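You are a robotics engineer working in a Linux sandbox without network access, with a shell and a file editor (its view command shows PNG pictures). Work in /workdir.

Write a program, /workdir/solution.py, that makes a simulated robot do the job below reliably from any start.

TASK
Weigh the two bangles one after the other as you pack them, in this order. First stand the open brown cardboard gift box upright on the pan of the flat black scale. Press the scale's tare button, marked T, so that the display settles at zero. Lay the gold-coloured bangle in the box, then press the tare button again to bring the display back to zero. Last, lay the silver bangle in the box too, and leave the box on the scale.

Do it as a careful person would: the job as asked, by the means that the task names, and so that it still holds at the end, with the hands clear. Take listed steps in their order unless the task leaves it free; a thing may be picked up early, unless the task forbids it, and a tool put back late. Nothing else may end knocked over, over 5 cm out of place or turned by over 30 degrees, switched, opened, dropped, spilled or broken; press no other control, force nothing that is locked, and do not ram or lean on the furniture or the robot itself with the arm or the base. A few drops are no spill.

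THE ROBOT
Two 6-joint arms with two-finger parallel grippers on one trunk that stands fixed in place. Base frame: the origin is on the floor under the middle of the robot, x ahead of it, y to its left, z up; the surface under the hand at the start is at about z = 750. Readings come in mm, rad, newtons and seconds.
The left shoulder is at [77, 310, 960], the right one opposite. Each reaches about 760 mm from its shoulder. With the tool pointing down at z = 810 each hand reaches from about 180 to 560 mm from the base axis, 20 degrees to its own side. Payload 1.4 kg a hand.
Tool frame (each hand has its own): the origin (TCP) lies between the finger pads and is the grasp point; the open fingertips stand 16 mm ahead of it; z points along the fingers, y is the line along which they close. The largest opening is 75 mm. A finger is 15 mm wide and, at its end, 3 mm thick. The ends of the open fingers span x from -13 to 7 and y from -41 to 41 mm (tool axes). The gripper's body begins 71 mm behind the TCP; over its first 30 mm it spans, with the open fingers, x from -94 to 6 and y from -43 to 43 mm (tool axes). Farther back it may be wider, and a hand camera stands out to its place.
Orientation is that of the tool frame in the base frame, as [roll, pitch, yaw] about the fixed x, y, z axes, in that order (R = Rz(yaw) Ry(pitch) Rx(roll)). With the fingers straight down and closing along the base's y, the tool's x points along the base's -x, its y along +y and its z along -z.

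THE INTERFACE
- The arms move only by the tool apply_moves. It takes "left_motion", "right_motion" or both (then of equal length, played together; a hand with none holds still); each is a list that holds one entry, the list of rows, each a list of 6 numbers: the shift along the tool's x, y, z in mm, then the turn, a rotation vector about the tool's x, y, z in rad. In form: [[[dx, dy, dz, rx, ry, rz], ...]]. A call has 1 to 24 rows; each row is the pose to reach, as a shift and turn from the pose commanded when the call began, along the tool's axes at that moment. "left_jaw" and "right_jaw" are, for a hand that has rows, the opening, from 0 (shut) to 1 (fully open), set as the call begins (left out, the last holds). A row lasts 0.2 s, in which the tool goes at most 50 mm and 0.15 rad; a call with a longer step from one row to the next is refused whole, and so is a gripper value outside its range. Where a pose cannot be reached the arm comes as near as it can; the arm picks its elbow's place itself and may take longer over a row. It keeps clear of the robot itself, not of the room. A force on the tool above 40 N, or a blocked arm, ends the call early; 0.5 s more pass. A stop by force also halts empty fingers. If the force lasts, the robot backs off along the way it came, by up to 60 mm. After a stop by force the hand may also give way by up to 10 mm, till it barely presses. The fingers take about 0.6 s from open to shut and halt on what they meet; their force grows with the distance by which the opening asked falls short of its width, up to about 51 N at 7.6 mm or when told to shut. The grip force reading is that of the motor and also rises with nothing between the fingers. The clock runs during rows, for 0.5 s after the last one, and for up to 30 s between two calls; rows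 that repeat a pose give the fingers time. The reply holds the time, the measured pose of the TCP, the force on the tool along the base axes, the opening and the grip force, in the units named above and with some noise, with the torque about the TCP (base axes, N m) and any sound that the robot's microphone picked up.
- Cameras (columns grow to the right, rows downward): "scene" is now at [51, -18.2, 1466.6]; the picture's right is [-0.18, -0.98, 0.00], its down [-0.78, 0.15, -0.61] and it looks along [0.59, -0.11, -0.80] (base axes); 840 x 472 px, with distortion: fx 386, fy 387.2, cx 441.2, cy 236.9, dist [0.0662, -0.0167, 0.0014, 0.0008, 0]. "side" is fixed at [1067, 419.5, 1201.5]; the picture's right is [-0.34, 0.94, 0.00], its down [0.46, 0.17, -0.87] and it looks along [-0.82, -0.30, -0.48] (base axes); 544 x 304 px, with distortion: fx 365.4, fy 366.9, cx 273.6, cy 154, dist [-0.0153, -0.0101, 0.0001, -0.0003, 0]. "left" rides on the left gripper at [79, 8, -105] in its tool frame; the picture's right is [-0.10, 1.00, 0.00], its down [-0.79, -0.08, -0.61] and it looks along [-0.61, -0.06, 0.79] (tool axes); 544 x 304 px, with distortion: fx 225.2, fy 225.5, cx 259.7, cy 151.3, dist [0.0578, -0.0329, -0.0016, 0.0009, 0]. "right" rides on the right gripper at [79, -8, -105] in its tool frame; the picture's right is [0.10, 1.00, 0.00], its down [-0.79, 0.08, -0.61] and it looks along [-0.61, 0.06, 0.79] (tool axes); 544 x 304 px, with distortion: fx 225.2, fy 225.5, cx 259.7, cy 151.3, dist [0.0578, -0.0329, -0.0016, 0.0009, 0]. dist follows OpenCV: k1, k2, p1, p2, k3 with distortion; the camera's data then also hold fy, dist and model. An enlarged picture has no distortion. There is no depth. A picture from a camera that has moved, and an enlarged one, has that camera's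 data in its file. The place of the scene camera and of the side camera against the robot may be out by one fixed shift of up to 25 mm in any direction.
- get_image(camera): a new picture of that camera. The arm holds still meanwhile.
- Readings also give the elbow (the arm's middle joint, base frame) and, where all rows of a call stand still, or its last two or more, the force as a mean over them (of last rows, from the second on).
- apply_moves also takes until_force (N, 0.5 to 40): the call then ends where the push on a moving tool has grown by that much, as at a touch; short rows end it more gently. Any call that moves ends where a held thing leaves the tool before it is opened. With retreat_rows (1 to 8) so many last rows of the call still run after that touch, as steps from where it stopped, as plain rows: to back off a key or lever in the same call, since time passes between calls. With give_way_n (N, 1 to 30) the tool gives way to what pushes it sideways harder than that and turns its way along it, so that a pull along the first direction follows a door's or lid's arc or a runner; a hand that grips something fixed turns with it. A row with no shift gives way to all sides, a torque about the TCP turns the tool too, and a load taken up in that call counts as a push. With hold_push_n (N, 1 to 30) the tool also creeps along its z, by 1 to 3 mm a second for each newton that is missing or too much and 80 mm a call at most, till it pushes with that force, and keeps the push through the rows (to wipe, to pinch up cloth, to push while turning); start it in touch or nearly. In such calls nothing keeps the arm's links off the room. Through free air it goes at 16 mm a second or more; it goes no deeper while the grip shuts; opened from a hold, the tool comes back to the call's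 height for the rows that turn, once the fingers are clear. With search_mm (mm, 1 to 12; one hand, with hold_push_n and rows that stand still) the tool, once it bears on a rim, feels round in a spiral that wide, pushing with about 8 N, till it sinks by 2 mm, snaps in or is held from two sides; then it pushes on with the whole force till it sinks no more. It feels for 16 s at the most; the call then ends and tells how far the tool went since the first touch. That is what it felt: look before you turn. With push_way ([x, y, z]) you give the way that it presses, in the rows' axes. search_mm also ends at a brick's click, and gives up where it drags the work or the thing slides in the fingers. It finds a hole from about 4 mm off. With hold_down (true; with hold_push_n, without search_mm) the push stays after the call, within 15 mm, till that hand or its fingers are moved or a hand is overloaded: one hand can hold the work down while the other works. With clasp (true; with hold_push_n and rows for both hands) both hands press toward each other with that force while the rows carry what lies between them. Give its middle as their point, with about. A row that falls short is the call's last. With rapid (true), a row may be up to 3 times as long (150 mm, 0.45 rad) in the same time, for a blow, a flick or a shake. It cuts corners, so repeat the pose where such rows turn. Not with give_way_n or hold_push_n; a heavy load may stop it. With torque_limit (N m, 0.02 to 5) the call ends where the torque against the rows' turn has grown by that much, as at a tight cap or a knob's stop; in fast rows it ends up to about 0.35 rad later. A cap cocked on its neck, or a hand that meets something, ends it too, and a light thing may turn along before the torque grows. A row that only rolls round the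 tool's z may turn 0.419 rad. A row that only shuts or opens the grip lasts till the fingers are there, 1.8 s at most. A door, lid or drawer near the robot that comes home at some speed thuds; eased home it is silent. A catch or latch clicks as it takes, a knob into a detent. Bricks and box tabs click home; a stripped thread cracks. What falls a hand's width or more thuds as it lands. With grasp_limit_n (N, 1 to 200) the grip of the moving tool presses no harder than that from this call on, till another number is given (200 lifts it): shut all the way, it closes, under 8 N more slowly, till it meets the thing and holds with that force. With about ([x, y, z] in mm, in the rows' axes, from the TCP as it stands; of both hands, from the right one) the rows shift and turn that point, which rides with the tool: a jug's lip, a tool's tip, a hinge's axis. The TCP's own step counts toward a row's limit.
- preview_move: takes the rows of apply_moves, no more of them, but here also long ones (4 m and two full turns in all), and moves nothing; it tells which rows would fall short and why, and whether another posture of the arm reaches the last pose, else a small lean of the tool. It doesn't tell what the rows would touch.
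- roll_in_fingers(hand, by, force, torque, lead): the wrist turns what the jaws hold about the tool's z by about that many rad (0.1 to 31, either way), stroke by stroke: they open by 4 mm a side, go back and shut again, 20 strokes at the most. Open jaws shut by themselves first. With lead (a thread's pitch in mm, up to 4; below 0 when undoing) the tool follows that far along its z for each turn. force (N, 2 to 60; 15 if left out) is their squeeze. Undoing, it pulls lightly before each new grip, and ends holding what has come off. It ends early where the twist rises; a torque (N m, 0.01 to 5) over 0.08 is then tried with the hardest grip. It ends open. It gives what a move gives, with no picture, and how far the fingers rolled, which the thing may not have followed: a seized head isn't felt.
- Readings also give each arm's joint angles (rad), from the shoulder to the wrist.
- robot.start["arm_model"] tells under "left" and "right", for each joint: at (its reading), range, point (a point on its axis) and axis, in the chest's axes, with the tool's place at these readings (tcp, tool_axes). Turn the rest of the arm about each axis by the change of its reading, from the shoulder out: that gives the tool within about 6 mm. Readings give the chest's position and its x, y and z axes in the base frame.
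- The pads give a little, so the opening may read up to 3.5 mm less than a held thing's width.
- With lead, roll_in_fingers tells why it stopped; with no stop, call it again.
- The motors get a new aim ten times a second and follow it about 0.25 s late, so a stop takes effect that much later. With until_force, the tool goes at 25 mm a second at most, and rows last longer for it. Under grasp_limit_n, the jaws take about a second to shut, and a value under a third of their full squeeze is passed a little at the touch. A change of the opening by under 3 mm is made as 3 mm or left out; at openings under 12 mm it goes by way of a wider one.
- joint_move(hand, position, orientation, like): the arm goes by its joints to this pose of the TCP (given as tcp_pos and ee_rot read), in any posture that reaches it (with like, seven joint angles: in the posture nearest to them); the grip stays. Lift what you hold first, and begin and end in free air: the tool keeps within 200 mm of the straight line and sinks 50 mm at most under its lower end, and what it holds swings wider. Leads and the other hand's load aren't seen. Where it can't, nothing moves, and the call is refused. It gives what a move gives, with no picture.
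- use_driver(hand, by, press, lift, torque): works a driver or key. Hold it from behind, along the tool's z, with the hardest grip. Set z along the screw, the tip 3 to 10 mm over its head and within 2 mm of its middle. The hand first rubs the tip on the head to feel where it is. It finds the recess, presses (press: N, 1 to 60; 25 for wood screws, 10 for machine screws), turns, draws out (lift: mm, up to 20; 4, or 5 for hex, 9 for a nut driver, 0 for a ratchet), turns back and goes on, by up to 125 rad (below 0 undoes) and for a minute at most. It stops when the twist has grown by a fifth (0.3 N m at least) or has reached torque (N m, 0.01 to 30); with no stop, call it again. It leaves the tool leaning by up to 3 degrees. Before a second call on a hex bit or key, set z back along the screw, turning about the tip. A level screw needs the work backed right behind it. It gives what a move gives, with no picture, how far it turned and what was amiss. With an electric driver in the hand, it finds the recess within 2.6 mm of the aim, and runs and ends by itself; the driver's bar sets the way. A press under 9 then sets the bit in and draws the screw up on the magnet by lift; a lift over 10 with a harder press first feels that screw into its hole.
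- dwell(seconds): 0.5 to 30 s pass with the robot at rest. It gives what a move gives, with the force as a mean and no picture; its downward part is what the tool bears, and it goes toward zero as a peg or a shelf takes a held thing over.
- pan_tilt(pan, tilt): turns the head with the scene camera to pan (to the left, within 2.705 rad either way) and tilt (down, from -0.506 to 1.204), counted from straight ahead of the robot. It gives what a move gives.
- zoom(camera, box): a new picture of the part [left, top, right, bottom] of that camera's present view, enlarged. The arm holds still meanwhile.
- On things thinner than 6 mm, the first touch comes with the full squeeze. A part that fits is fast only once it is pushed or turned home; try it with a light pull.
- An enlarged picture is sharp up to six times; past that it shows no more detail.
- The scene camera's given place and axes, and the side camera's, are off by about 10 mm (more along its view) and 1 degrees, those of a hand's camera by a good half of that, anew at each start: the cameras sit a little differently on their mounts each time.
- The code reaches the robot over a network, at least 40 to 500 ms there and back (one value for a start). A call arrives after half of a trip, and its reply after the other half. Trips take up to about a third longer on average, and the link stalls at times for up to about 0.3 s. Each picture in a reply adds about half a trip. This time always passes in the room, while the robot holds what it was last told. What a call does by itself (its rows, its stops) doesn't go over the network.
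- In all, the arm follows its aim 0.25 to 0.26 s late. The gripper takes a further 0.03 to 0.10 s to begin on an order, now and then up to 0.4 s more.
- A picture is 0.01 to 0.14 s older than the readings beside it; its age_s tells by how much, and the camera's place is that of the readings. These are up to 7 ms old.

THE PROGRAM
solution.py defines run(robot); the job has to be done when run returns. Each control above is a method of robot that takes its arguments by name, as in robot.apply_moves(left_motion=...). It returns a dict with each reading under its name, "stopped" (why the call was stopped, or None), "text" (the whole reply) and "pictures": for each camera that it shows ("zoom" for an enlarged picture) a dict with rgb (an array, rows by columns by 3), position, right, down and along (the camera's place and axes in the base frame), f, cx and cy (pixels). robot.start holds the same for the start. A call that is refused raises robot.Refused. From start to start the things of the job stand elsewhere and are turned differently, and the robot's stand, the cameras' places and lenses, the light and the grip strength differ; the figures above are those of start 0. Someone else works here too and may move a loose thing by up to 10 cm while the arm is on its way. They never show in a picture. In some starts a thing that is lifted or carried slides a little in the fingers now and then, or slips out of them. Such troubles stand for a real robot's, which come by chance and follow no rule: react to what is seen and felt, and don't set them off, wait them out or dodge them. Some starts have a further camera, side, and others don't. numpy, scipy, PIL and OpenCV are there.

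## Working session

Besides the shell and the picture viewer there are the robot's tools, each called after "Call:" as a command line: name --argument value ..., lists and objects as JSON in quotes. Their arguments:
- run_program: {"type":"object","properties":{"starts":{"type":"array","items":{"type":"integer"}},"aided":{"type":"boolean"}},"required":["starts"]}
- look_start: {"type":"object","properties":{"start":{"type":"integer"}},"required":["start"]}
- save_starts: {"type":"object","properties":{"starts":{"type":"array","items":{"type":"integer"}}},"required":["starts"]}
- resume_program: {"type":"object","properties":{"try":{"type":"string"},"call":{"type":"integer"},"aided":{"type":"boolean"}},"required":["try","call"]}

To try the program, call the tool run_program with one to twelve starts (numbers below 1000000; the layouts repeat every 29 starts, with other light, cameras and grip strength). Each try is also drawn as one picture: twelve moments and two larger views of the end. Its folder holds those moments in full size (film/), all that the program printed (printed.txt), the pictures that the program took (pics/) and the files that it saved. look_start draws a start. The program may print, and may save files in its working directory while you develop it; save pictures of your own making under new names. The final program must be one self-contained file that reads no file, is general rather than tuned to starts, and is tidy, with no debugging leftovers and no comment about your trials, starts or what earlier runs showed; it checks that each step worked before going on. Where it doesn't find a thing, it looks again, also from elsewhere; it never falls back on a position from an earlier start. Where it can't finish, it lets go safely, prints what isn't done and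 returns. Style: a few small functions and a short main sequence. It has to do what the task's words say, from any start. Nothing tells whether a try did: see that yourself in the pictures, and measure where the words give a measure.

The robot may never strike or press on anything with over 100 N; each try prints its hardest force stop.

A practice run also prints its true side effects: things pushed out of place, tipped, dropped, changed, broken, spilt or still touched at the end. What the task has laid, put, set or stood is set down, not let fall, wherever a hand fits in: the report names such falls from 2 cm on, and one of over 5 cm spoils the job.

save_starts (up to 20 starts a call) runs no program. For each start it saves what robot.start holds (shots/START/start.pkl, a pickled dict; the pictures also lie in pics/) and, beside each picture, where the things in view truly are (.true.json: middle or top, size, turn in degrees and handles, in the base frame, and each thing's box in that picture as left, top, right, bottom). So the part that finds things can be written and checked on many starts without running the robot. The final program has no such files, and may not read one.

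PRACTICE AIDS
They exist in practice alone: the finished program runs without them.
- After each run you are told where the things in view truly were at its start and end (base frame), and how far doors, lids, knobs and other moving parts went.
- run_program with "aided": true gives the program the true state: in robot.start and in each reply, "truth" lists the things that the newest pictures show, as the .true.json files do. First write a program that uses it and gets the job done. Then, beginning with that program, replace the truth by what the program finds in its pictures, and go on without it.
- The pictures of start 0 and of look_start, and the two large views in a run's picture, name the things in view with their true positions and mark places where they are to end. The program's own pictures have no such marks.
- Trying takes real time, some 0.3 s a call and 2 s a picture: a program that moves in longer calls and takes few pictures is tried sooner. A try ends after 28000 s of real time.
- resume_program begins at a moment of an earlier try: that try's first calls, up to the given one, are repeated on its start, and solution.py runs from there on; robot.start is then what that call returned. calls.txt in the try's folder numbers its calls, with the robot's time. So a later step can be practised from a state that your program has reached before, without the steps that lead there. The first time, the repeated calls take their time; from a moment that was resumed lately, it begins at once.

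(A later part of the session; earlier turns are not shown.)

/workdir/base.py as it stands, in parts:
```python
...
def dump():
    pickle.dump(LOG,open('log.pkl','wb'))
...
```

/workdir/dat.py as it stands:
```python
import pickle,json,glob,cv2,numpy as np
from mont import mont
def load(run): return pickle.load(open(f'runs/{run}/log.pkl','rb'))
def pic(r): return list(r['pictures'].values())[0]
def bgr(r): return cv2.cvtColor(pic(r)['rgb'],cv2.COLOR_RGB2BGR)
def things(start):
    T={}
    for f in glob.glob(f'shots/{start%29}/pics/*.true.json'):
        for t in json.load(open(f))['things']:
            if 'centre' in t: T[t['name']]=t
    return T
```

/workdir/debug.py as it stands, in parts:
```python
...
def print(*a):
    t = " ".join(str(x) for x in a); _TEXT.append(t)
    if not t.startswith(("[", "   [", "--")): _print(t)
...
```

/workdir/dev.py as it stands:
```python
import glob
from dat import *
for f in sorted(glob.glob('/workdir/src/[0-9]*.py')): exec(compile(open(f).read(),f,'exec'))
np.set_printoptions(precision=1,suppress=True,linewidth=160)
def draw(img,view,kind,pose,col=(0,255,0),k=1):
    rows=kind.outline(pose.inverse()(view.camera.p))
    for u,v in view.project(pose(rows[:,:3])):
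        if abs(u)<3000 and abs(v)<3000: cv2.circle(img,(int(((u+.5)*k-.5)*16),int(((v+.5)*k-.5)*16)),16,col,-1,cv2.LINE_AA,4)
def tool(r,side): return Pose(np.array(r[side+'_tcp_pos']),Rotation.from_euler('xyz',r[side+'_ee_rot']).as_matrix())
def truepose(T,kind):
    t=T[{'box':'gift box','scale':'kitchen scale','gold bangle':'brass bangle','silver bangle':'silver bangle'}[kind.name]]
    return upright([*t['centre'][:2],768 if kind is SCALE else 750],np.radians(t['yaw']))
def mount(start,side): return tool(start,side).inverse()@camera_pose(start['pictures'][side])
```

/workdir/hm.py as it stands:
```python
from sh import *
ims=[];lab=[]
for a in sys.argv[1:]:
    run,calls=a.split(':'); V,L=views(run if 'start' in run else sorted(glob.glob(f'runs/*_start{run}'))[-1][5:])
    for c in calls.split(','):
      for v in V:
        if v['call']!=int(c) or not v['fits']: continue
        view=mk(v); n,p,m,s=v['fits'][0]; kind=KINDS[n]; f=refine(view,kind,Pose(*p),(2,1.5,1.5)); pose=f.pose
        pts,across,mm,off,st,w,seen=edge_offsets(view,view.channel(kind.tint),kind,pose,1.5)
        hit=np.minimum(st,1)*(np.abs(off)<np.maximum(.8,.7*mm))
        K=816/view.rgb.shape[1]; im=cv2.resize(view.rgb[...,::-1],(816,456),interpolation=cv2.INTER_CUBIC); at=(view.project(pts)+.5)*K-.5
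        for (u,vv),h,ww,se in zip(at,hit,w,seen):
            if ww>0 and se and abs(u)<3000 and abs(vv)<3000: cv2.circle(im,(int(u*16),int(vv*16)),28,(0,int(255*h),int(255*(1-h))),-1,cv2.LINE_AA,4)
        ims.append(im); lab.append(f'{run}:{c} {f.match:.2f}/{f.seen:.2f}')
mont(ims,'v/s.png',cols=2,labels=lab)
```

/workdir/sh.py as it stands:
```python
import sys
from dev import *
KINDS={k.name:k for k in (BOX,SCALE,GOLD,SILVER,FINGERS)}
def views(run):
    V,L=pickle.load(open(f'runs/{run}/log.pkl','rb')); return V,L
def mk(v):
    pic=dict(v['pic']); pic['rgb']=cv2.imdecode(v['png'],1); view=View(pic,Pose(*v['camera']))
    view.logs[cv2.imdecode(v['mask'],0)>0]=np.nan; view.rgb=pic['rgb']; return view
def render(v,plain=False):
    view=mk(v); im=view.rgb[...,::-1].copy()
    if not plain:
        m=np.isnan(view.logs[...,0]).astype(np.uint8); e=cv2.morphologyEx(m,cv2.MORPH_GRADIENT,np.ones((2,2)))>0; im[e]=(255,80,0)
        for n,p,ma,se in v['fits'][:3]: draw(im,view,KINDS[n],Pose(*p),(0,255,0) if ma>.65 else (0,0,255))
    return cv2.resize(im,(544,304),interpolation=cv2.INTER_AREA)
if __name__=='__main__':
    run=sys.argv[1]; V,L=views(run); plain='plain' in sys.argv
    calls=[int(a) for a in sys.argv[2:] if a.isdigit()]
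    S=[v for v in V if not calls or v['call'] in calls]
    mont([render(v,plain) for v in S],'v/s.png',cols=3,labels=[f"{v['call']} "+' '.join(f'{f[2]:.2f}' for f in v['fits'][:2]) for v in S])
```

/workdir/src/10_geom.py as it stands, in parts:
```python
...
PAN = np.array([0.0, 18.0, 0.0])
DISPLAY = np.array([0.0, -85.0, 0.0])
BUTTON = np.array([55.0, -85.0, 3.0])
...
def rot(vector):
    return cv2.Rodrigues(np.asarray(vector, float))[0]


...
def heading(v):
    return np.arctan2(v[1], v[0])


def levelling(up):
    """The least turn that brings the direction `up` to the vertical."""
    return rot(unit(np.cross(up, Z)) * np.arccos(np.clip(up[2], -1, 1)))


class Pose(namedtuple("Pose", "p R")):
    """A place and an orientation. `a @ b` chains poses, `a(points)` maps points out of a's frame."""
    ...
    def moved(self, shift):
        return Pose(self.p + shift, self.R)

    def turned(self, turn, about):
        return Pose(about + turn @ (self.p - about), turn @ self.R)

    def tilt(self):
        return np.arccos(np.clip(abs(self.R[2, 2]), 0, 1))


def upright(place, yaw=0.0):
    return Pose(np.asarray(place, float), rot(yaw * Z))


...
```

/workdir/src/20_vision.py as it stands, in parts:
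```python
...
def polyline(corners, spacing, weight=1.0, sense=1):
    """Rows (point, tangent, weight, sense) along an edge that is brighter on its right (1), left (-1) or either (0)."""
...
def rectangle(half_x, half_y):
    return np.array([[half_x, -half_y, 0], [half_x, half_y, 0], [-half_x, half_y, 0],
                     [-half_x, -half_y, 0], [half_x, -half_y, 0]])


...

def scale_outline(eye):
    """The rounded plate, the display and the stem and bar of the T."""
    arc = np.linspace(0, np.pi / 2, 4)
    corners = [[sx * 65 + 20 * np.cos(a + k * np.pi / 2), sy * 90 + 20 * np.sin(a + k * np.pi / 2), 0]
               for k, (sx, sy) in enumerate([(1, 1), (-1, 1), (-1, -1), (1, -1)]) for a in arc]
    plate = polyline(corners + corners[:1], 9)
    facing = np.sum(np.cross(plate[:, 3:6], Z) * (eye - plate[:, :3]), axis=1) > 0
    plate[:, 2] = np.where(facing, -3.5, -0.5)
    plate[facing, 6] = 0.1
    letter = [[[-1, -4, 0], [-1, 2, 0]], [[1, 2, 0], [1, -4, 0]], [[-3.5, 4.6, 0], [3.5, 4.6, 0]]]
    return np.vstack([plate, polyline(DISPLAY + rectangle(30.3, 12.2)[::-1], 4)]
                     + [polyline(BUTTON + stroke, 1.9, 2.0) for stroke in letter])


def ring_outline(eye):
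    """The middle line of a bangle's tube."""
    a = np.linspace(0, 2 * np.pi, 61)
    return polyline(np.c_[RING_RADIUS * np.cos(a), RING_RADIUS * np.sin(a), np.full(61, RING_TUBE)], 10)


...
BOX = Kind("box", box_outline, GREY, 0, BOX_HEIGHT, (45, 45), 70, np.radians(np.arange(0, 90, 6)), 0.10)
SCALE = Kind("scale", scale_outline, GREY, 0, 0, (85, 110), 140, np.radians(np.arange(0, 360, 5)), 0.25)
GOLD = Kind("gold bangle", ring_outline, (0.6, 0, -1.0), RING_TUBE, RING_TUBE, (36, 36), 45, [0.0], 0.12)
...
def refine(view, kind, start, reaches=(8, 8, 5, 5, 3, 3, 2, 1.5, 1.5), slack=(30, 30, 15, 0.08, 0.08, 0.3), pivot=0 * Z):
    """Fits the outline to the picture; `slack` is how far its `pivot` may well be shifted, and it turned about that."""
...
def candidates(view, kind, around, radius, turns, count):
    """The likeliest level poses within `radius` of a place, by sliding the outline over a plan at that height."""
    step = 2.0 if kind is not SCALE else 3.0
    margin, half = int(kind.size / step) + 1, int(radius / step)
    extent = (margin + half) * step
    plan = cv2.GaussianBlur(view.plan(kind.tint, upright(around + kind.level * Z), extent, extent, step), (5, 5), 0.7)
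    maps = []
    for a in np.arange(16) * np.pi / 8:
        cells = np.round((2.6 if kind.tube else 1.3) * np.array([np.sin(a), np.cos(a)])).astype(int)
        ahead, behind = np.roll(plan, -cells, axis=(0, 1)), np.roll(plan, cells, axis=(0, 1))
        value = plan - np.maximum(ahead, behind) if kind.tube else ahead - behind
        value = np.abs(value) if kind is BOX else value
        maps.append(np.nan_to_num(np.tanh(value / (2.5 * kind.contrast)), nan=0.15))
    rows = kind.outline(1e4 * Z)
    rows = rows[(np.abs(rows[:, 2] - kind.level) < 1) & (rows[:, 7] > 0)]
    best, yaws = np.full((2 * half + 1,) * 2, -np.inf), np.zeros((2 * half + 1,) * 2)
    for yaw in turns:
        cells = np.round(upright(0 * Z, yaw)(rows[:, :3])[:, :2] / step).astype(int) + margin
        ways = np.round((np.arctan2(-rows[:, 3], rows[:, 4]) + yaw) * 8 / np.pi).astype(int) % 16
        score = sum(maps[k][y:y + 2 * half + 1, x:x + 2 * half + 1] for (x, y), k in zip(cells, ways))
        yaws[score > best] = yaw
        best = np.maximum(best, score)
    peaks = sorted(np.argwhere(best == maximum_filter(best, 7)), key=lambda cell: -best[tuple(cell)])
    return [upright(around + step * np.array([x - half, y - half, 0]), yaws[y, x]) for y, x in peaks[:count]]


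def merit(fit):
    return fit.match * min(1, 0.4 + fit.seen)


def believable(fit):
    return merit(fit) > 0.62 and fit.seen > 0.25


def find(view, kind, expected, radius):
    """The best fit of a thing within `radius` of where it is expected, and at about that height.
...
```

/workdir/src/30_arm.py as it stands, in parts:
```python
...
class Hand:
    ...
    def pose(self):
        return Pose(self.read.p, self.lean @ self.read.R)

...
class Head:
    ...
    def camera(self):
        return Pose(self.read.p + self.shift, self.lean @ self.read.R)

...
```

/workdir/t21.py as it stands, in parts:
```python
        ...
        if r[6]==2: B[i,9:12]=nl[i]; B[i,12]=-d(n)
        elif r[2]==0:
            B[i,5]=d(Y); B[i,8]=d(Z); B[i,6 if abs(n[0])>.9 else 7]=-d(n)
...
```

```bash
cd /workdir && python3 - <<'EOF'
import re
p='src/20_vision.py'; s=open(p).read()
old=s[s.index('def scale_outline'):s.index('def ring_outline')]
new='''def scale_outline(eye):
    """The rounded plate, the display and the stem and bar of the T."""
    arc = np.linspace(0, np.pi / 2, 4)
    corners = [np.array([sx * 66.7, 1.35 + sy * 92, 0]) + rot((a + k * np.pi / 2) * Z) @ X * 18.3
               for k, (sx, sy) in enumerate([(1, 1), (-1, 1), (-1, -1), (1, -1)]) for a in arc]
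    plate = polyline(corners + corners[:1], 9)
    facing = np.sum(np.cross(plate[:, 3:6], Z) * (eye - plate[:, :3]), axis=1) > 0
    plate[:, 2] = np.where(facing, -4, -1.4)
    plate[facing, 6] = 0.2
    letter = [[[-1.2, -4, 0], [-1.2, 2, 0]], [[1.5, 2, 0], [1.5, -4, 0]], [[-3.5, 5, 0], [3.5, 5, 0]]]
    return np.vstack([plate, polyline(DISPLAY + rectangle(30.65, 12.55)[::-1], 4)]
                     + [polyline(BUTTON + stroke, 1.9, 2.0) for stroke in letter])


'''
s=s.replace(old,new).replace("np.abs(rows[:, 2] - kind.level) < 1)","np.abs(rows[:, 2] - kind.level) < 2)")
open(p,'w').write(s)
p='src/10_geom.py'; s=open(p).read()
s=s.replace("DISPLAY = np.array([0.0, -85.0, 0.0])","DISPLAY = np.array([0.0, -85.3, 0.2])"); open(p,'w').write(s)
EOF
sed -i 's/elif r\[2\]==0:/elif abs(r[2]-.2)<.01:/' t21.py; python3 t21.py 2>&1 | sed 's/np.float64//g'
cat > t22.py <<'EOF'
from sh import *
S=pickle.load(open('scaleset.pkl','rb'))
for c in (.25,.15,.1):
    K=SCALE._replace(contrast=c); M=[]
    for k,(v,p,m,s,head) in S.items():
        f=refine(mk(v),K,Pose(*p)); M.append(f.match)
        if c==.15 and (f.match<.8 or merit(f)<.65): print(k,f'{m:.2f} -> {f.match:.2f} {f.seen:.2f} tilt {np.degrees(f.pose.tilt()):.1f}',f.pose.p-p[0])
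    print(c,np.percentile(M,[0,2,5,10,25,50])*100)
EOF
python3 t22.py
```

```text
{} med 0.085 p90 0.45 >.8 0.041
{'front': (0.15), 'zface': (0.05), 'disp_y': (-0.11), 'disp_hx': (0.03), 'disp_hy': (-0.0), 'disp_z': (0.04), 'Tx': (0.05), 'Ty': (-0.17), 'Tz': (-0.02), 'Tw': (0.01), 'corner': (0.23)} med 0.074 p90 0.41 >.8 0.041
{'front': (0.16), 'zface': (0.06), 'disp_y': (-0.13), 'disp_hx': (0.03), 'disp_hy': (-0.0), 'disp_z': (0.02), 'Tx': (0.05), 'Ty': (-0.18), 'Tz': (-0.04), 'Tw': (0.01), 'corner': (0.23), 'frontz': (-0.02)} med 0.074 p90 0.41 >.8 0.041
{'front': (0.15), 'zface': (-0.03), 'disp_y': (-0.12), 'disp_hx': (0.03), 'disp_hy': (0.0), 'Tx': (0.06), 'Ty': (-0.18), 'Tz': (-0.06), 'Tw': (0.01), 'corner': (0.23)} med 0.075 p90 0.41 >.8 0.041
0.25 [44.9 65.9 75.  79.2 90.1 95.5]
('010_start53', 31) 0.89 -> 0.88 0.25 tilt 1.3 [-1.  -0.3  0.4]
('010_start53', 34) 0.92 -> 0.91 0.27 tilt 1.2 [-0.9 -0.2  0.6]
('010_start63', 33) 0.86 -> 0.88 0.23 tilt 1.2 [-1.2 -0.5  0.4]
('010_start67', 31) 0.87 -> 0.88 0.27 tilt 1.2 [-1.2 -0.4  0.6]
('011_start41', 19) 0.65 -> 0.63 0.27 tilt 0.5 [ 2.8 -3.3 -0.6]
('011_start41', 29) 0.71 -> 0.78 0.26 tilt 1.1 [-1.   0.6  1. ]
('011_start41', 127) 0.66 -> 0.68 0.84 tilt 4.1 [0.  0.9 2.4]
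('011_start42', 101) 0.80 -> 0.75 0.80 tilt 2.5 [ 1.6  1.2 -3.4]
('011_start47', 32) 1.00 -> 1.00 0.09 tilt 0.5 [-1.8  1.6  0.9]
('011_start48', 19) 0.68 -> 0.66 0.43 tilt 0.6 [-1.1 -0.9  0.7]
('011_start48', 30) 1.00 -> 1.00 0.18 tilt 0.7 [ 0.4  0.3 -0.1]
('011_start61', 19) 0.66 -> 0.77 0.40 tilt 4.6 [-1.2  1.5  1.1]
('011_start61', 71) 0.59 -> 0.67 0.44 tilt 1.5 [ 0.5 -0.6  0.1]
('011_start61', 84) 0.94 -> 0.96 0.18 tilt 1.5 [-0.1 -0.4  0.1]
('011_start78', 48) 0.66 -> 0.71 0.83 tilt 1.8 [ 0.5  2.  -2.5]
('011_start78', 54) 0.57 -> 0.74 0.48 tilt 1.6 [-0.6 -0.4  1. ]
('011_start78', 56) 0.61 -> 0.78 0.66 tilt 0.5 [-0.8 -0.5  1.3]
('011_start78', 61) 0.45 -> 0.51 0.73 tilt 2.3 [-0.6  0.7  0. ]
('011_start78', 63) 0.63 -> 0.77 0.67 tilt 0.4 [-0.4  1.5 -0.8]
('011_start78', 66) 0.62 -> 0.73 0.51 tilt 7.2 [-0.5  1.3 -0.5]
('011_start78', 68) 0.58 -> 0.79 0.65 tilt 0.3 [-0.5  1.2 -0.4]
('011_start78', 71) 0.56 -> 0.68 0.48 tilt 1.8 [ 0.3 -1.1 -0.1]
0.15 [51.4 67.9 77.2 82.6 91.4 96.2]
0.1 [55.6 72.1 78.5 83.  91.6 96.4]
```

```bash
cd /workdir && sed -i 's/np.radians(np.arange(0, 360, 5)), 0.25)/np.radians(np.arange(0, 360, 5)), 0.15)/' src/20_vision.py && sed -i 's/f=refine(view,kind,Pose(\*p),(2,1.5,1.5))/f=refine(view,kind,Pose(*p))/' hm.py && python3 hm.py 41:127 42:101 48:19,30 78:48,54
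```

```text
(no output)
```

View /workdir/v/s.png

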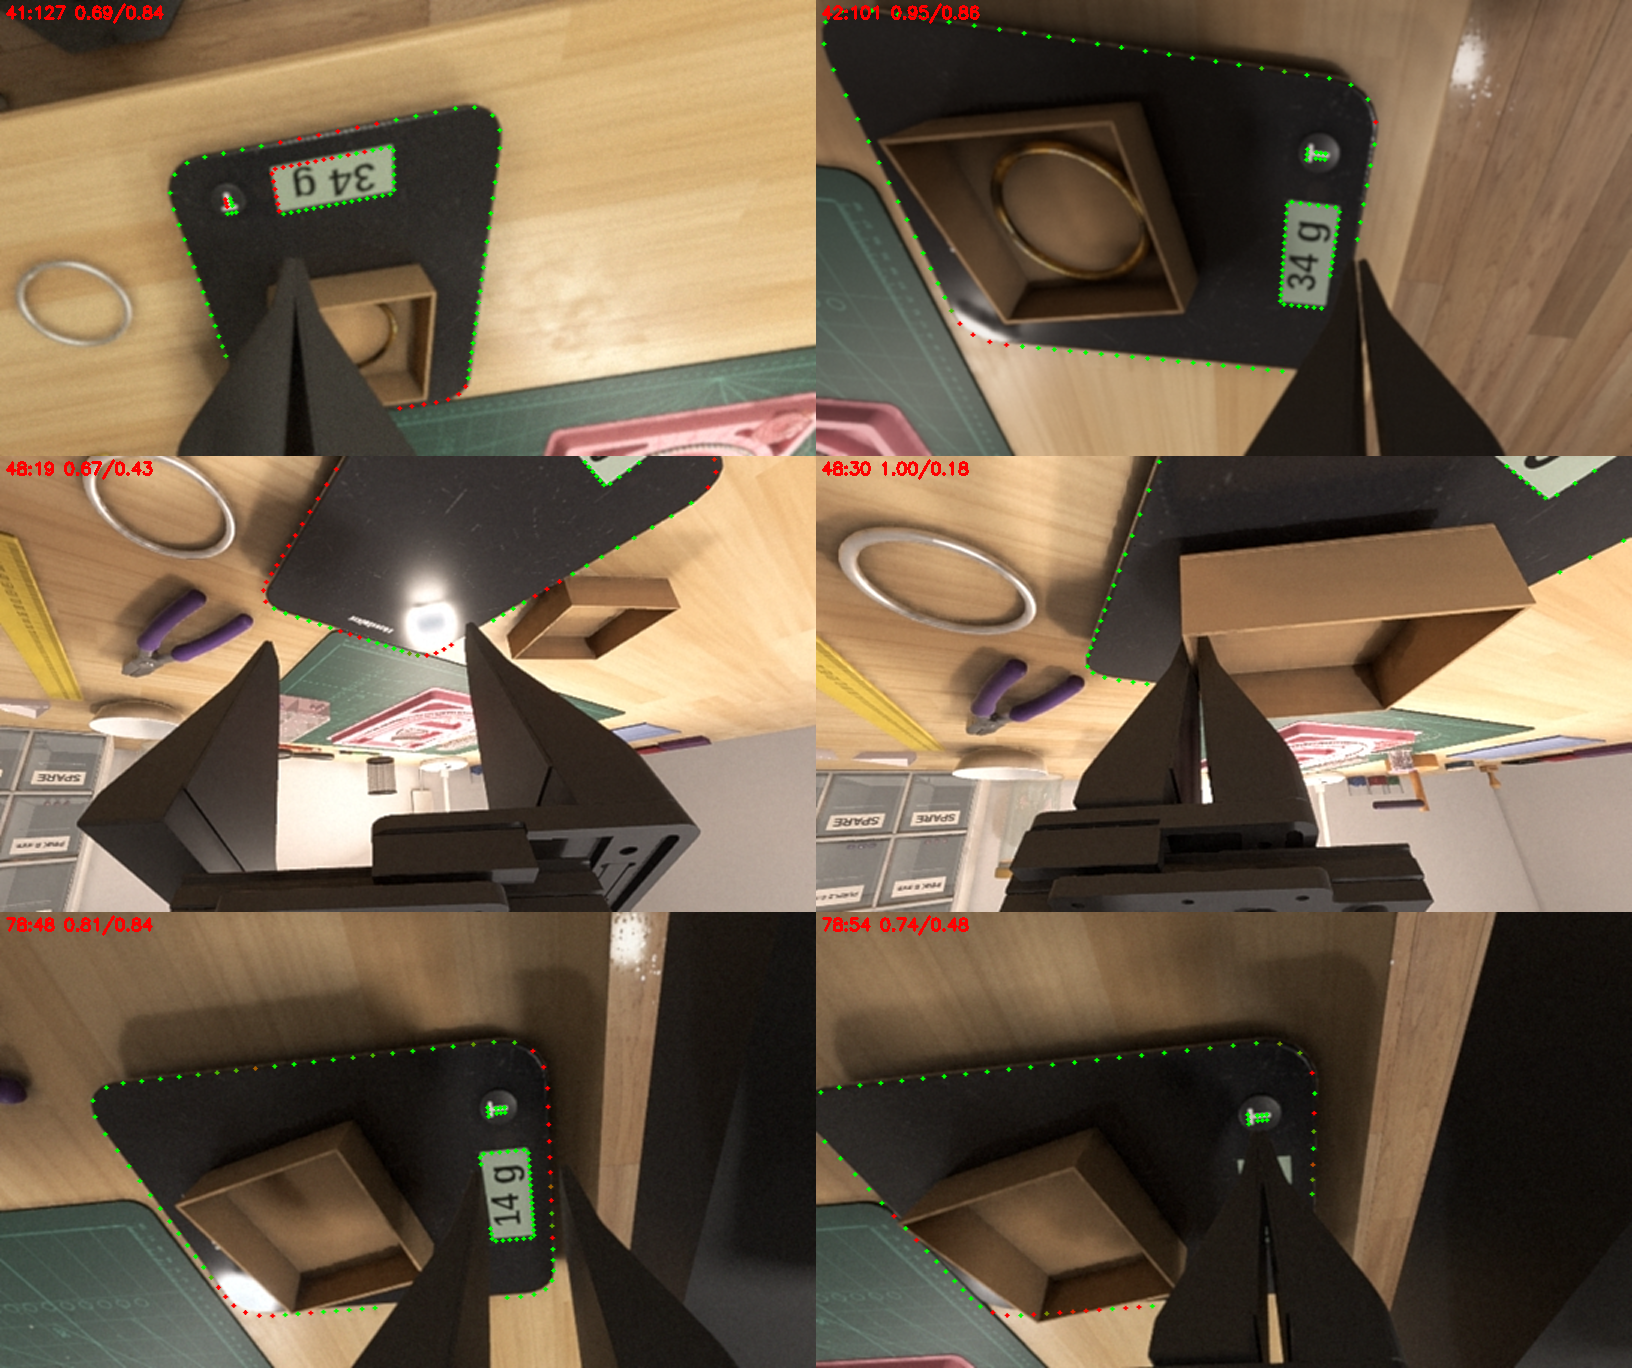

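```bash
cd /workdir && cat > t23.py <<'EOF'
from sh import *
S=pickle.load(open('scaleset.pkl','rb')); rng=np.random.default_rng(0)
for k,(v,p,m,s,head) in list(S.items()):
    view=mk(v); best=refine(view,SCALE,Pose(*v['fits'][0][1])); b2=refine(view,SCALE,Pose(*p)); best=max(best,b2,key=merit) if k!=('011_start78',61) else best
    m0=best.match
    if best.match<.93:
        for _ in range(50):
            st=best.pose.turned(rot(rng.normal(0,.04,3)),best.pose.p).moved(rng.normal(0,4,3))
            f=refine(view,SCALE,st)
            if f.match>best.match and f.seen>.8*best.seen: best=f
    S[k]=(v,tuple(best.pose),best.match,best.seen,head)
    if best.match<.82 or best.match>m0+.08: print(k,f'{m0:.2f} -> {best.match:.2f} {best.seen:.2f} tilt {np.degrees(best.pose.tilt()):.1f}',best.pose.p,best.pose.p-p[0])
pickle.dump(S,open('scaleset.pkl','wb'))
EOF
time python3 t23.py
```

```text
('011_start41', 19) 0.63 -> 0.71 0.28 tilt 0.7 [467.  -47.3 766.5] [ 3.  -4.5 -0.6]
('011_start41', 29) 0.78 -> 0.78 0.26 tilt 1.1 [465.4 -42.6 768.4] [-1.   0.2  0.9]
('011_start41', 127) 0.69 -> 0.82 0.84 tilt 4.5 [464.3 -47.9 767. ] [-0.2  1.5  2.7]
('011_start48', 19) 0.67 -> 0.71 0.42 tilt 0.3 [534.7  27.5 764.5] [-2.5 -1.8  1.7]
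('011_start61', 19) 0.77 -> 0.77 0.40 tilt 4.6 [541.9 -34.1 761.3] [-1.2  1.5  1.1]
('011_start61', 71) 0.67 -> 0.68 0.38 tilt 2.5 [530.1 -27.  773.1] [-7.7  7.2  3.8]
('011_start78', 54) 0.74 -> 0.76 0.48 tilt 1.7 [310.2 358.3 769.8] [-0.5 -0.3  0.6]
('011_start78', 56) 0.79 -> 0.81 0.66 tilt 0.5 [309.6 357.5 770.5] [-0.8 -0.5  1.3]
('011_start78', 59) 0.81 -> 0.82 0.72 tilt 0.8 [308.  358.  768.7] [-0.3  1.3 -0.6]
('011_start78', 61) 0.67 -> 0.72 0.48 tilt 1.6 [310.  358.5 769.1] [-41.  -57.8  35.6]
('011_start78', 63) 0.78 -> 0.78 0.67 tilt 0.3 [309.4 357.7 770.4] [-0.5  1.4 -0.6]
('011_start78', 66) 0.73 -> 0.74 0.51 tilt 7.2 [303.9 373.8 761.1] [-0.5  1.1 -0.3]
('011_start78', 68) 0.81 -> 0.81 0.65 tilt 0.3 [309.7 356.6 770.2] [-0.4  1.2 -0.4]
('011_start78', 71) 0.68 -> 0.74 0.48 tilt 1.6 [310.3 357.8 769.2] [ 0.  -1.5  0.8]
real	2m6.218s
user	2m2.959s
sys	0m0.301s
```

```bash
cd /workdir && cat > t24.py <<'EOF'
from sh import *
import time
S=pickle.load(open('scaleset.pkl','rb')); rng=np.random.default_rng(int(sys.argv[1])); part=int(sys.argv[1])%2
n=0;t0=time.time(); M=[]; E=[]
for i,(k,(v,p,m,s,head)) in enumerate(S.items()):
    if i%2!=part or head: continue
    view=mk(v); tp=Pose(*p)
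    if k==('011_start78',66): continue
    tcp=view.camera.p+view.camera.R[:,2]*130
    turn=rot(np.r_[rng.normal(0,.04,2),0])@levelling(tp.R[:,2])
    view.camera=view.camera.turned(turn,tcp); tp=tp.turned(turn,tcp)
    ex=upright(tp.p+rng.uniform(-1,1,3)*[25,25,12],heading(tp.R[:,0])+rng.uniform(-.1,.1))
    f=find(view,SCALE,ex,50); d=max(np.linalg.norm(f.pose(q)-tp(q)) for q in (PAN,BUTTON)); n+=1
    E.append(d); M.append(merit(f))
    if d>4 or not believable(f): print(k,f'ref {m:.2f}/{s:.2f} got {f.match:.2f}/{f.seen:.2f} merit {merit(f):.2f}',believable(f),'pan',f.pose(PAN)-tp(PAN),'button',f.pose(BUTTON)-tp(BUTTON),f'tilt {np.degrees(tp.tilt()):.1f} {np.degrees(f.pose.tilt()):.1f}',flush=True)
print(n,np.percentile(M,[0,5,25,50])*100,np.percentile(E,[50,90,95,100]),(time.time()-t0)/n)
EOF
export OMP_NUM_THREADS=1; (python3 t24.py 0 > o0.txt & python3 t24.py 1 > o1.txt; wait); cat o0.txt o1.txt
```

```text
('010_start53', 31) ref 0.89/0.25 got 0.88/0.25 merit 0.57 False pan [ 0.1 -0.1 -0. ] button [ 0.  -0.2  0.3] tilt 2.6 2.5
('010_start67', 31) ref 0.88/0.27 got 0.88/0.27 merit 0.59 False pan [-0.1 -0.1 -0.1] button [-0.  -0.  -0.2] tilt 1.2 1.1
('011_start41', 29) ref 0.78/0.26 got 0.78/0.26 merit 0.51 False pan [-0.2  0.3  0.1] button [-0.2  0.2  0.1] tilt 5.0 4.9
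('011_start41', 129) ref 0.86/0.83 got 0.85/0.84 merit 0.85 True pan [ 2.1  0.2 -3.5] button [ 1.9 -0.6 -3.4] tilt 3.9 4.0
('011_start47', 32) ref 1.00/0.09 got 1.00/0.09 merit 0.49 False pan [-2.3  2.5  0.3] button [-2.2  3.4 -2.1] tilt 3.9 2.9
('011_start48', 30) ref 1.00/0.18 got 1.00/0.18 merit 0.58 False pan [0. 0. 0.] button [ 0.   0.1 -0.1] tilt 1.9 1.9
('011_start61', 19) ref 0.77/0.40 got 0.77/0.40 merit 0.62 False pan [ 0. -0.  0.] button [0.  0.  0.1] tilt 3.6 3.5
('011_start61', 71) ref 0.68/0.38 got 0.67/0.44 merit 0.57 False pan [ 8.7 -7.5 -4.4] button [  7.6 -10.6  -0.6] tilt 3.4 3.5
('011_start78', 54) ref 0.76/0.48 got 0.34/0.88 merit 0.34 False pan [-55.9 -11.2  -2.1] button [-52.7 -13.9  20.9] tilt 3.5 8.1
91 [33.6 57.4 80.4 90.2] [ 0.2  0.7  1.7 58.4] 0.6028927551521049
('010_start53', 34) ref 0.92/0.27 got 0.91/0.27 merit 0.61 False pan [-0.3 -0.3 -0.3] button [-0.2 -0.1 -0.3] tilt 3.4 3.1
('010_start63', 33) ref 0.89/0.23 got 0.89/0.23 merit 0.55 False pan [-0.2 -0.2 -0.1] button [-0.2 -0.1 -0.4] tilt 2.0 2.0
('011_start41', 19) ref 0.71/0.28 got 0.68/0.28 merit 0.46 False pan [ 0.3 -0.1 -0.1] button [0.3 0.1 0.1] tilt 0.3 0.3
('011_start42', 30) ref 0.94/0.73 got 0.90/0.74 merit 0.90 True pan [ 0.2 -2.1  4.9] button [ 0.2 -2.   2.1] tilt 1.3 2.8
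('011_start48', 19) ref 0.71/0.42 got 0.71/0.42 merit 0.58 False pan [-0.2 -0.2  0.2] button [-0.2 -0.3  0.5] tilt 3.0 2.9
('011_start61', 84) ref 0.96/0.18 got 0.96/0.18 merit 0.56 False pan [ 0.  0. -0.] button [ 0. -0.  0.] tilt 0.5 0.5
('011_start78', 61) ref 0.72/0.48 got 0.53/0.56 merit 0.52 False pan [-15.   29.3  -0.1] button [ 3.8  3.2 -3.9] tilt 1.0 1.2
89 [46.2 59.1 83.1 89.8] [ 0.2  0.6  1.5 32.9] 0.5915893222508806
```

```bash
cd /workdir && python3 -c "
from dev import *
s=pickle.load(open('shots/20/start.pkl','rb')); print(s['arm_model']['left']); print(s['pictures']['scene']['position'], s['left_tcp_pos'])
for k in range(29):
    T=things(k); print(k,*[f\"{n[:6]}{T[n]['centre'][:2]}\" for n in ('kitchen scale','gift box','brass bangle','silver bangle') if n in T])
"; ls runs/011_start78/film
```

```text
{'at': [-1.08559, 0.37315, 0.0, 1.55858, 1.20218, 1.57464, -1.0849], 'range': [[-2.58309, 3.01942], [-1.53589, 2.05949], [0.0, 0.0], [0.03491, 3.05433], [-1.53589, 1.53589], [0.03491, 3.10669], [-2.05949, 2.05949]], 'point': [[60.0, 300.0, -40.9], [69.4, 317.7, 0.0], [69.4, 317.7, 0.0], [114.2, 402.8, 245.8], [231.0, 624.3, 215.5], [249.7, 659.8, 141.8], [231.3, 625.1, 106.2]], 'axis': [[0.0, 0.0, -1.0], [-0.8845, 0.4664, 0.0], [0.0, 0.0, 0.0], [-0.8845, 0.4664, 0.0], [-0.8845, 0.4664, 0.0], [0.4664, 0.8845, 0.0078], [-0.0002, -0.0088, 1.0]], 'slides': [False, False, False, False, False, False, False], 'tcp': [187.3, 626.2, -24.8], 'tool_axes': [[-1.0, -0.0007, -0.0002], [-0.0007, 1.0, 0.0088], [0.0002, 0.0088, -1.0]]}
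[  20.6   22.8 1442.9] [187.5, 626.2, 935.3]
0 kitche[537.0, -42.0] gift b[696.0, 194.0] brass [393.0, -107.0] silver[400.0, -262.0]
1 kitche[502.0, 64.0] gift b[722.0, 319.0] brass [243.0, -64.0] silver[401.0, -121.0]
2 kitche[537.0, 28.0] gift b[607.0, 228.0] brass [426.0, -76.0] silver[404.0, -207.0]
3 kitche[537.0, -42.0] gift b[696.0, 113.0] brass [337.0, -274.0] silver[438.0, -212.0]
4 kitche[537.0, 28.0] gift b[707.0, 148.0] brass [355.0, -45.0] silver[362.0, -212.0]
5 kitche[573.0, -7.0] gift b[612.0, 165.0] brass [360.0, -234.0] silver[453.0, -117.0]
6 kitche[467.0, -42.0] gift b[607.0, 215.0] brass [338.0, -124.0] silver[339.0, -269.0]
7 kitche[467.0, -42.0] gift b[649.0, 51.0] brass [240.0, -233.0] silver[349.0, -122.0]
8 kitche[537.0, -42.0] gift b[619.0, 139.0] brass [365.0, -286.0] silver[325.0, -170.0]
9 kitche[537.0, -42.0] gift b[699.0, 139.0] brass [361.0, -195.0] silver[454.0, -231.0]
10 kitche[467.0, 28.0] gift b[638.0, 291.0] brass [248.0, -81.0] silver[300.0, -247.0]
11 kitche[467.0, -42.0] gift b[561.0, 141.0] brass [257.0, -180.0] silver[301.0, -318.0]
12 kitche[467.0, -42.0] gift b[706.0, 93.0] brass [233.0, -205.0] silver[327.0, -146.0]
13 kitche[502.0, -7.0] gift b[617.0, 226.0] brass [298.0, -105.0] silver[351.0, -267.0]
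14 kitche[502.0, 64.0] gift b[719.0, 210.0] brass [332.0, 34.0] silver[315.0, -140.0]
15 kitche[537.0, 28.0] gift b[694.0, 154.0] brass [317.0, -103.0] silver[416.0, -175.0]
16 kitche[502.0, 64.0] gift b[662.0, 277.0] brass [245.0, -89.0] silver[356.0, -161.0]
17 kitche[537.0, 28.0] gift b[627.0, 221.0] brass [373.0, -20.0] silver[359.0, -204.0]
18 kitche[537.0, 28.0] gift b[659.0, 165.0] brass [344.0, -117.0] silver[437.0, -171.0]
19 kitche[537.0, 28.0] gift b[656.0, 143.0] brass [286.0, -116.0] silver[482.0, -125.0]
20 kitche[310.0, 350.0] gift b[266.0, 611.0] brass [217.0, 63.0] silver[328.0, 74.0]
21 kitche[502.0, -7.0] gift b[689.0, 228.0] brass [257.0, -120.0] silver[393.0, -202.0]
22 kitche[410.0, 350.0] gift b[421.0, 697.0] brass [369.0, 73.0] silver[408.0, 199.0]
23 kitche[573.0, -7.0] gift b[776.0, 182.0] brass [357.0, -88.0] silver[441.0, -237.0]
24 kitche[537.0, -42.0] gift b[718.0, 57.0] brass [256.0, -190.0] silver[443.0, -243.0]
25 kitche[502.0, 64.0] gift b[752.0, 258.0] brass [339.0, 9.0] silver[388.0, -165.0]
26 kitche[467.0, -42.0] gift b[590.0, 194.0] brass [279.0, -257.0] silver[392.0, -227.0]
27 kitche[467.0, 28.0] gift b[694.0, 184.0] brass [274.0, -163.0] silver[346.0, -76.0]
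28 kitche[537.0, 28.0] gift b[711.0, 195.0] brass [318.0, -84.0] silver[419.0, -182.0]
00_0s.png
01_30s.png
02_55s.png
03_78s.png
04_104s.png
05_129s.png
06_162s.png
07_194s.png
08_249s.png
09_313s.png
10_367s.png
11_452s.png
```

View /workdir/runs/011_start78/film.png

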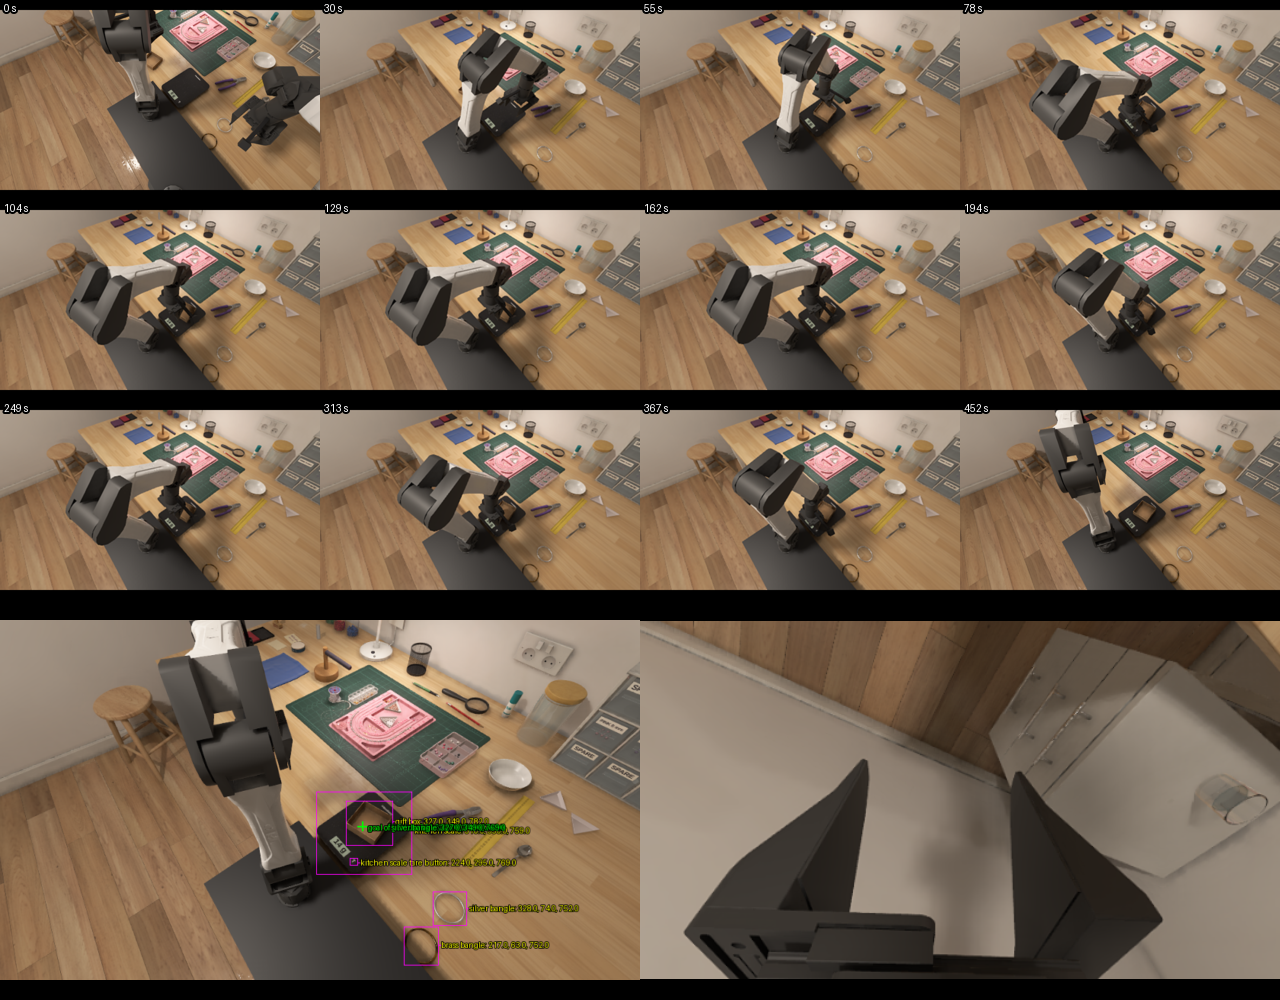

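```bash
cd /workdir && python3 - <<'EOF'
from sh import *
V,L=views('011_start42')
for n,name,r in L:
    if n in (18,45): print(n,name,r['text'][:1500],'\n')
import collections,re
C=collections.Counter()
for run in sorted(os.listdir('runs') if (os:=__import__('os')) else []):
    if run<'010': continue
    V,L=views(run)
    for n,name,r in L:
        for line in r['text'].split('\n'):
            if re.match(r'(clock|left_|right_|chest|head pan)',line.strip()): continue
            C[re.sub(r'-?\d+(\.\d+)?','#',line)[:230]]+=1
for k,c in C.most_common(30): print(c,k)
EOF
grep -h "held shift" runs/01*/debug.txt | awk '{gsub(/[\[\]]/," "); s=sqrt($4^2+$5^2+$6^2); t=sqrt($8^2+$9^2+$10^2); if (s>4||t>5) print}' | head -50
```

```text
18 apply_moves clock: 28.9
left_tcp_pos: [447.3, -19.3, 872.8]
left_ee_rot: [-3.091, 0.25, -1.951]
left_force: [-9.7, 9.9, -3.0]
left_moment: [-0.25, -0.27, -0.1]
left_width: 75.0
left_grasp_force: 0.1
left_joint angles: [0.691, 1.016, 0.0, 0.716, 1.438, 1.822, 1.878]
left_elbow: [248.0, 143.9, 1099.0]
right_tcp_pos: [144.5, -512.0, 998.8]
right_ee_rot: [-3.134, -0.004, 1.941]
right_force: [0.9, -2.0, 0.8]
right_moment: [0.02, -0.04, -0.04]
right_width: 75.0
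right_grasp_force: 0.1
right_joint angles: [-1.19, 0.005, 0.0, 1.747, 1.395, 1.578, 0.01]
right_elbow: [68.0, -320.0, 1224.0]
left joints allow a turn about the tool's z of: [0.175, -0.175]
chest position: [-0.1, 0.2, 959.9]
chest axes: [[1.0, 0.0, 0.0], [0.0, 1.0, 0.0], [0.0, 0.0, 1.0]]
head pan, tilt: [0.0, 0.951] 

45 apply_moves clock: 64.2
left_tcp_pos: [476.2, -46.4, 879.1]
left_ee_rot: [-2.988, 0.22, -2.07]
left_force: [-4.4, 4.1, -3.4]
left_moment: [-0.38, -0.43, -0.05]
left_width: 12.8
left_grasp_force: 0.2
left_joint angles: [0.691, 1.145, 0.0, 0.454, 1.431, 1.813, 1.731]
left_elbow: [261.1, 133.9, 1069.0]
right_tcp_pos: [144.2, -511.5, 998.9]
right_ee_rot: [-3.135, -0.005, 1.94]
right_force: [1.3, -0.9, 0.8]
right_moment: [-0.05, -0.01, 0.02]
right_width: 75.0
right_grasp_force: 0.2
right_joint angles: [-1.19, 0.003, 0.0, 1.749, 1.395, 1.578, 0.01]
right_elbow: [68.2, -318.9, 1224.0]
left joints allow a turn about the tool's z of: [0.0, -0.175]
chest position: [-0.1, 0.2, 959.9]
chest axes: [[1.0, 0.0, 0.0], [0.0, 1.0, 0.0], [0.0, 0.0, 1.0]]
head pan, tilt: [0.0, 0.951] 

1390 # times; it has an f, cx and cy of its own
894 left joints allow a turn about the tool's z of: [#, #]
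806 right joints allow a turn about the tool's z of: [#, #]
33 heard: click
    27  held shift  -3.8 -0.5 -4.5  turn  0.1 0.  0.2 
    83  held shift  -0.7  1.6  4.4  turn   8.8 -0.2  1.1 
    76  held shift  0.1 0.7 0.7  turn   0.4 -2.1 -5.3 
    128  held shift  0.7 0.  0.7  turn   0.4 -1.5 -6.1 
    129  held shift  0.7 0.7 4.2  turn   7.  -2.2 -1.  
    135  held shift   0.2 -0.7 -0.3  turn  -0.  -0.8  5.4 
    27  held shift  -5.9  0.6 -2.7  turn  -0.1  0.7  0.1 
    170  held shift  -0.4 -0.2  0.5  turn   0.5 -0.3  5.6 
    29  held shift   6.  -0.1 10.9  turn  0.2 1.  0.3 
    79  held shift   0.3 -1.4  0.1  turn   0.6 -1.   5.7 
    82  held shift   0.  -0.4  0.3  turn  -0.6  0.1  5.2 
    85  held shift   0.4 -0.9 -0.8  turn   1.2 -2.  -4.8 
```

```bash
cd /workdir && python3 - <<'EOF'
from sh import *
import os
np.set_printoptions(precision=3)
Q=[]
for run in sorted(os.listdir('runs')):
    if run<'008' or not os.path.exists(f'runs/{run}/log.pkl'): continue
    V,L=views(run)
    for n,name,r in L:
        for s in ('left','right'):
            if s+'_joint angles' in r: Q.append(r[s+'_joint angles'])
Q=np.array(Q)
for p in (0,.2,1,99,99.8,100): print(p,np.percentile(Q,p,axis=0))
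print(np.sort(Q[:,4])[-30:])
EOF
cat t7.py
```

```text
0 [-1.279 -0.468  0.     0.288 -0.148  0.99  -1.925]
0.2 [-1.279 -0.436  0.     0.457  0.017  1.025 -1.922]
1 [-1.242 -0.393  0.     0.599  0.36   1.134 -1.913]
99 [0.925 1.204 0.    2.642 1.447 1.953 1.922]
99.8 [0.998 1.319 0.    2.744 1.482 2.161 1.951]
100 [1.025 1.424 0.    2.766 1.513 2.175 1.958]
[1.447 1.447 1.447 1.447 1.447 1.447 1.447 1.45  1.45  1.454 1.456 1.457 1.464 1.466 1.466 1.471 1.473 1.473 1.48  1.48  1.48  1.482 1.484 1.485 1.487 1.489
 1.491 1.494 1.51  1.513]
from dev import *
import time
class Rb: pass
for s in range(29):
    rb=Rb(); rb.start=pickle.load(open(f'shots/{s}/start.pkl','rb')); T=things(s)
    H=[Hand(rb,'left'),Hand(rb,'right')]
    sc,box,g,sv=[truepose(T,k) for k in (SCALE,BOX,GOLD,SILVER)]
    t0=time.time()
    packer=min(H,key=lambda h:max(np.linalg.norm(flat(p-h.base)) for p in (sc(PAN),g.p,sv.p)))
    h,hold=plan_transfer(H,BOX,lambda ho:box_picks(box,ho),lambda gr:box_settings(sc,gr,packer))
    a=cheapest(h,box_picks(box,hold)); b=cheapest(h,box_settings(sc,pinch(BOX,hold),packer))
    rl=lambda P:np.degrees(np.arcsin(abs(P.R[2,1])))
    o=f'{s} box {h.side[0]} side {hold.side} pitch {np.degrees(hold.pitch):.0f} pick {a[0]:.0f} roll {rl(a[1]):.0f} set {b[0]:.0f} roll {rl(b[1]):.0f} hov {h.solve([backed(a[1],80),backed(b[1],80)])[1].round()}'
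    for r,ot in ((g,sv),(sv,g)):
        pk=lambda ho:ring_picks(r,ho,[(SCALE,sc),(GOLD,ot)])
        h,hold=plan_transfer(H,GOLD,pk,lambda gr:ring_settings(b[2],gr))
        c=cheapest(h,pk(hold)); d=cheapest(h,ring_settings(b[2],pinch(GOLD,hold)))
        o+=f' | {h.side[0]} {hold.side} {c[0]:.0f} {d[0]:.0f} roll {rl(d[1]):.0f} hov {h.solve([backed(c[1],80),backed(d[1],80)])[1].round()}'
    print(o,f't{time.time()-t0:.1f}', [round(cheapest(h,presses(sc)).cost,1) for h in H])
```

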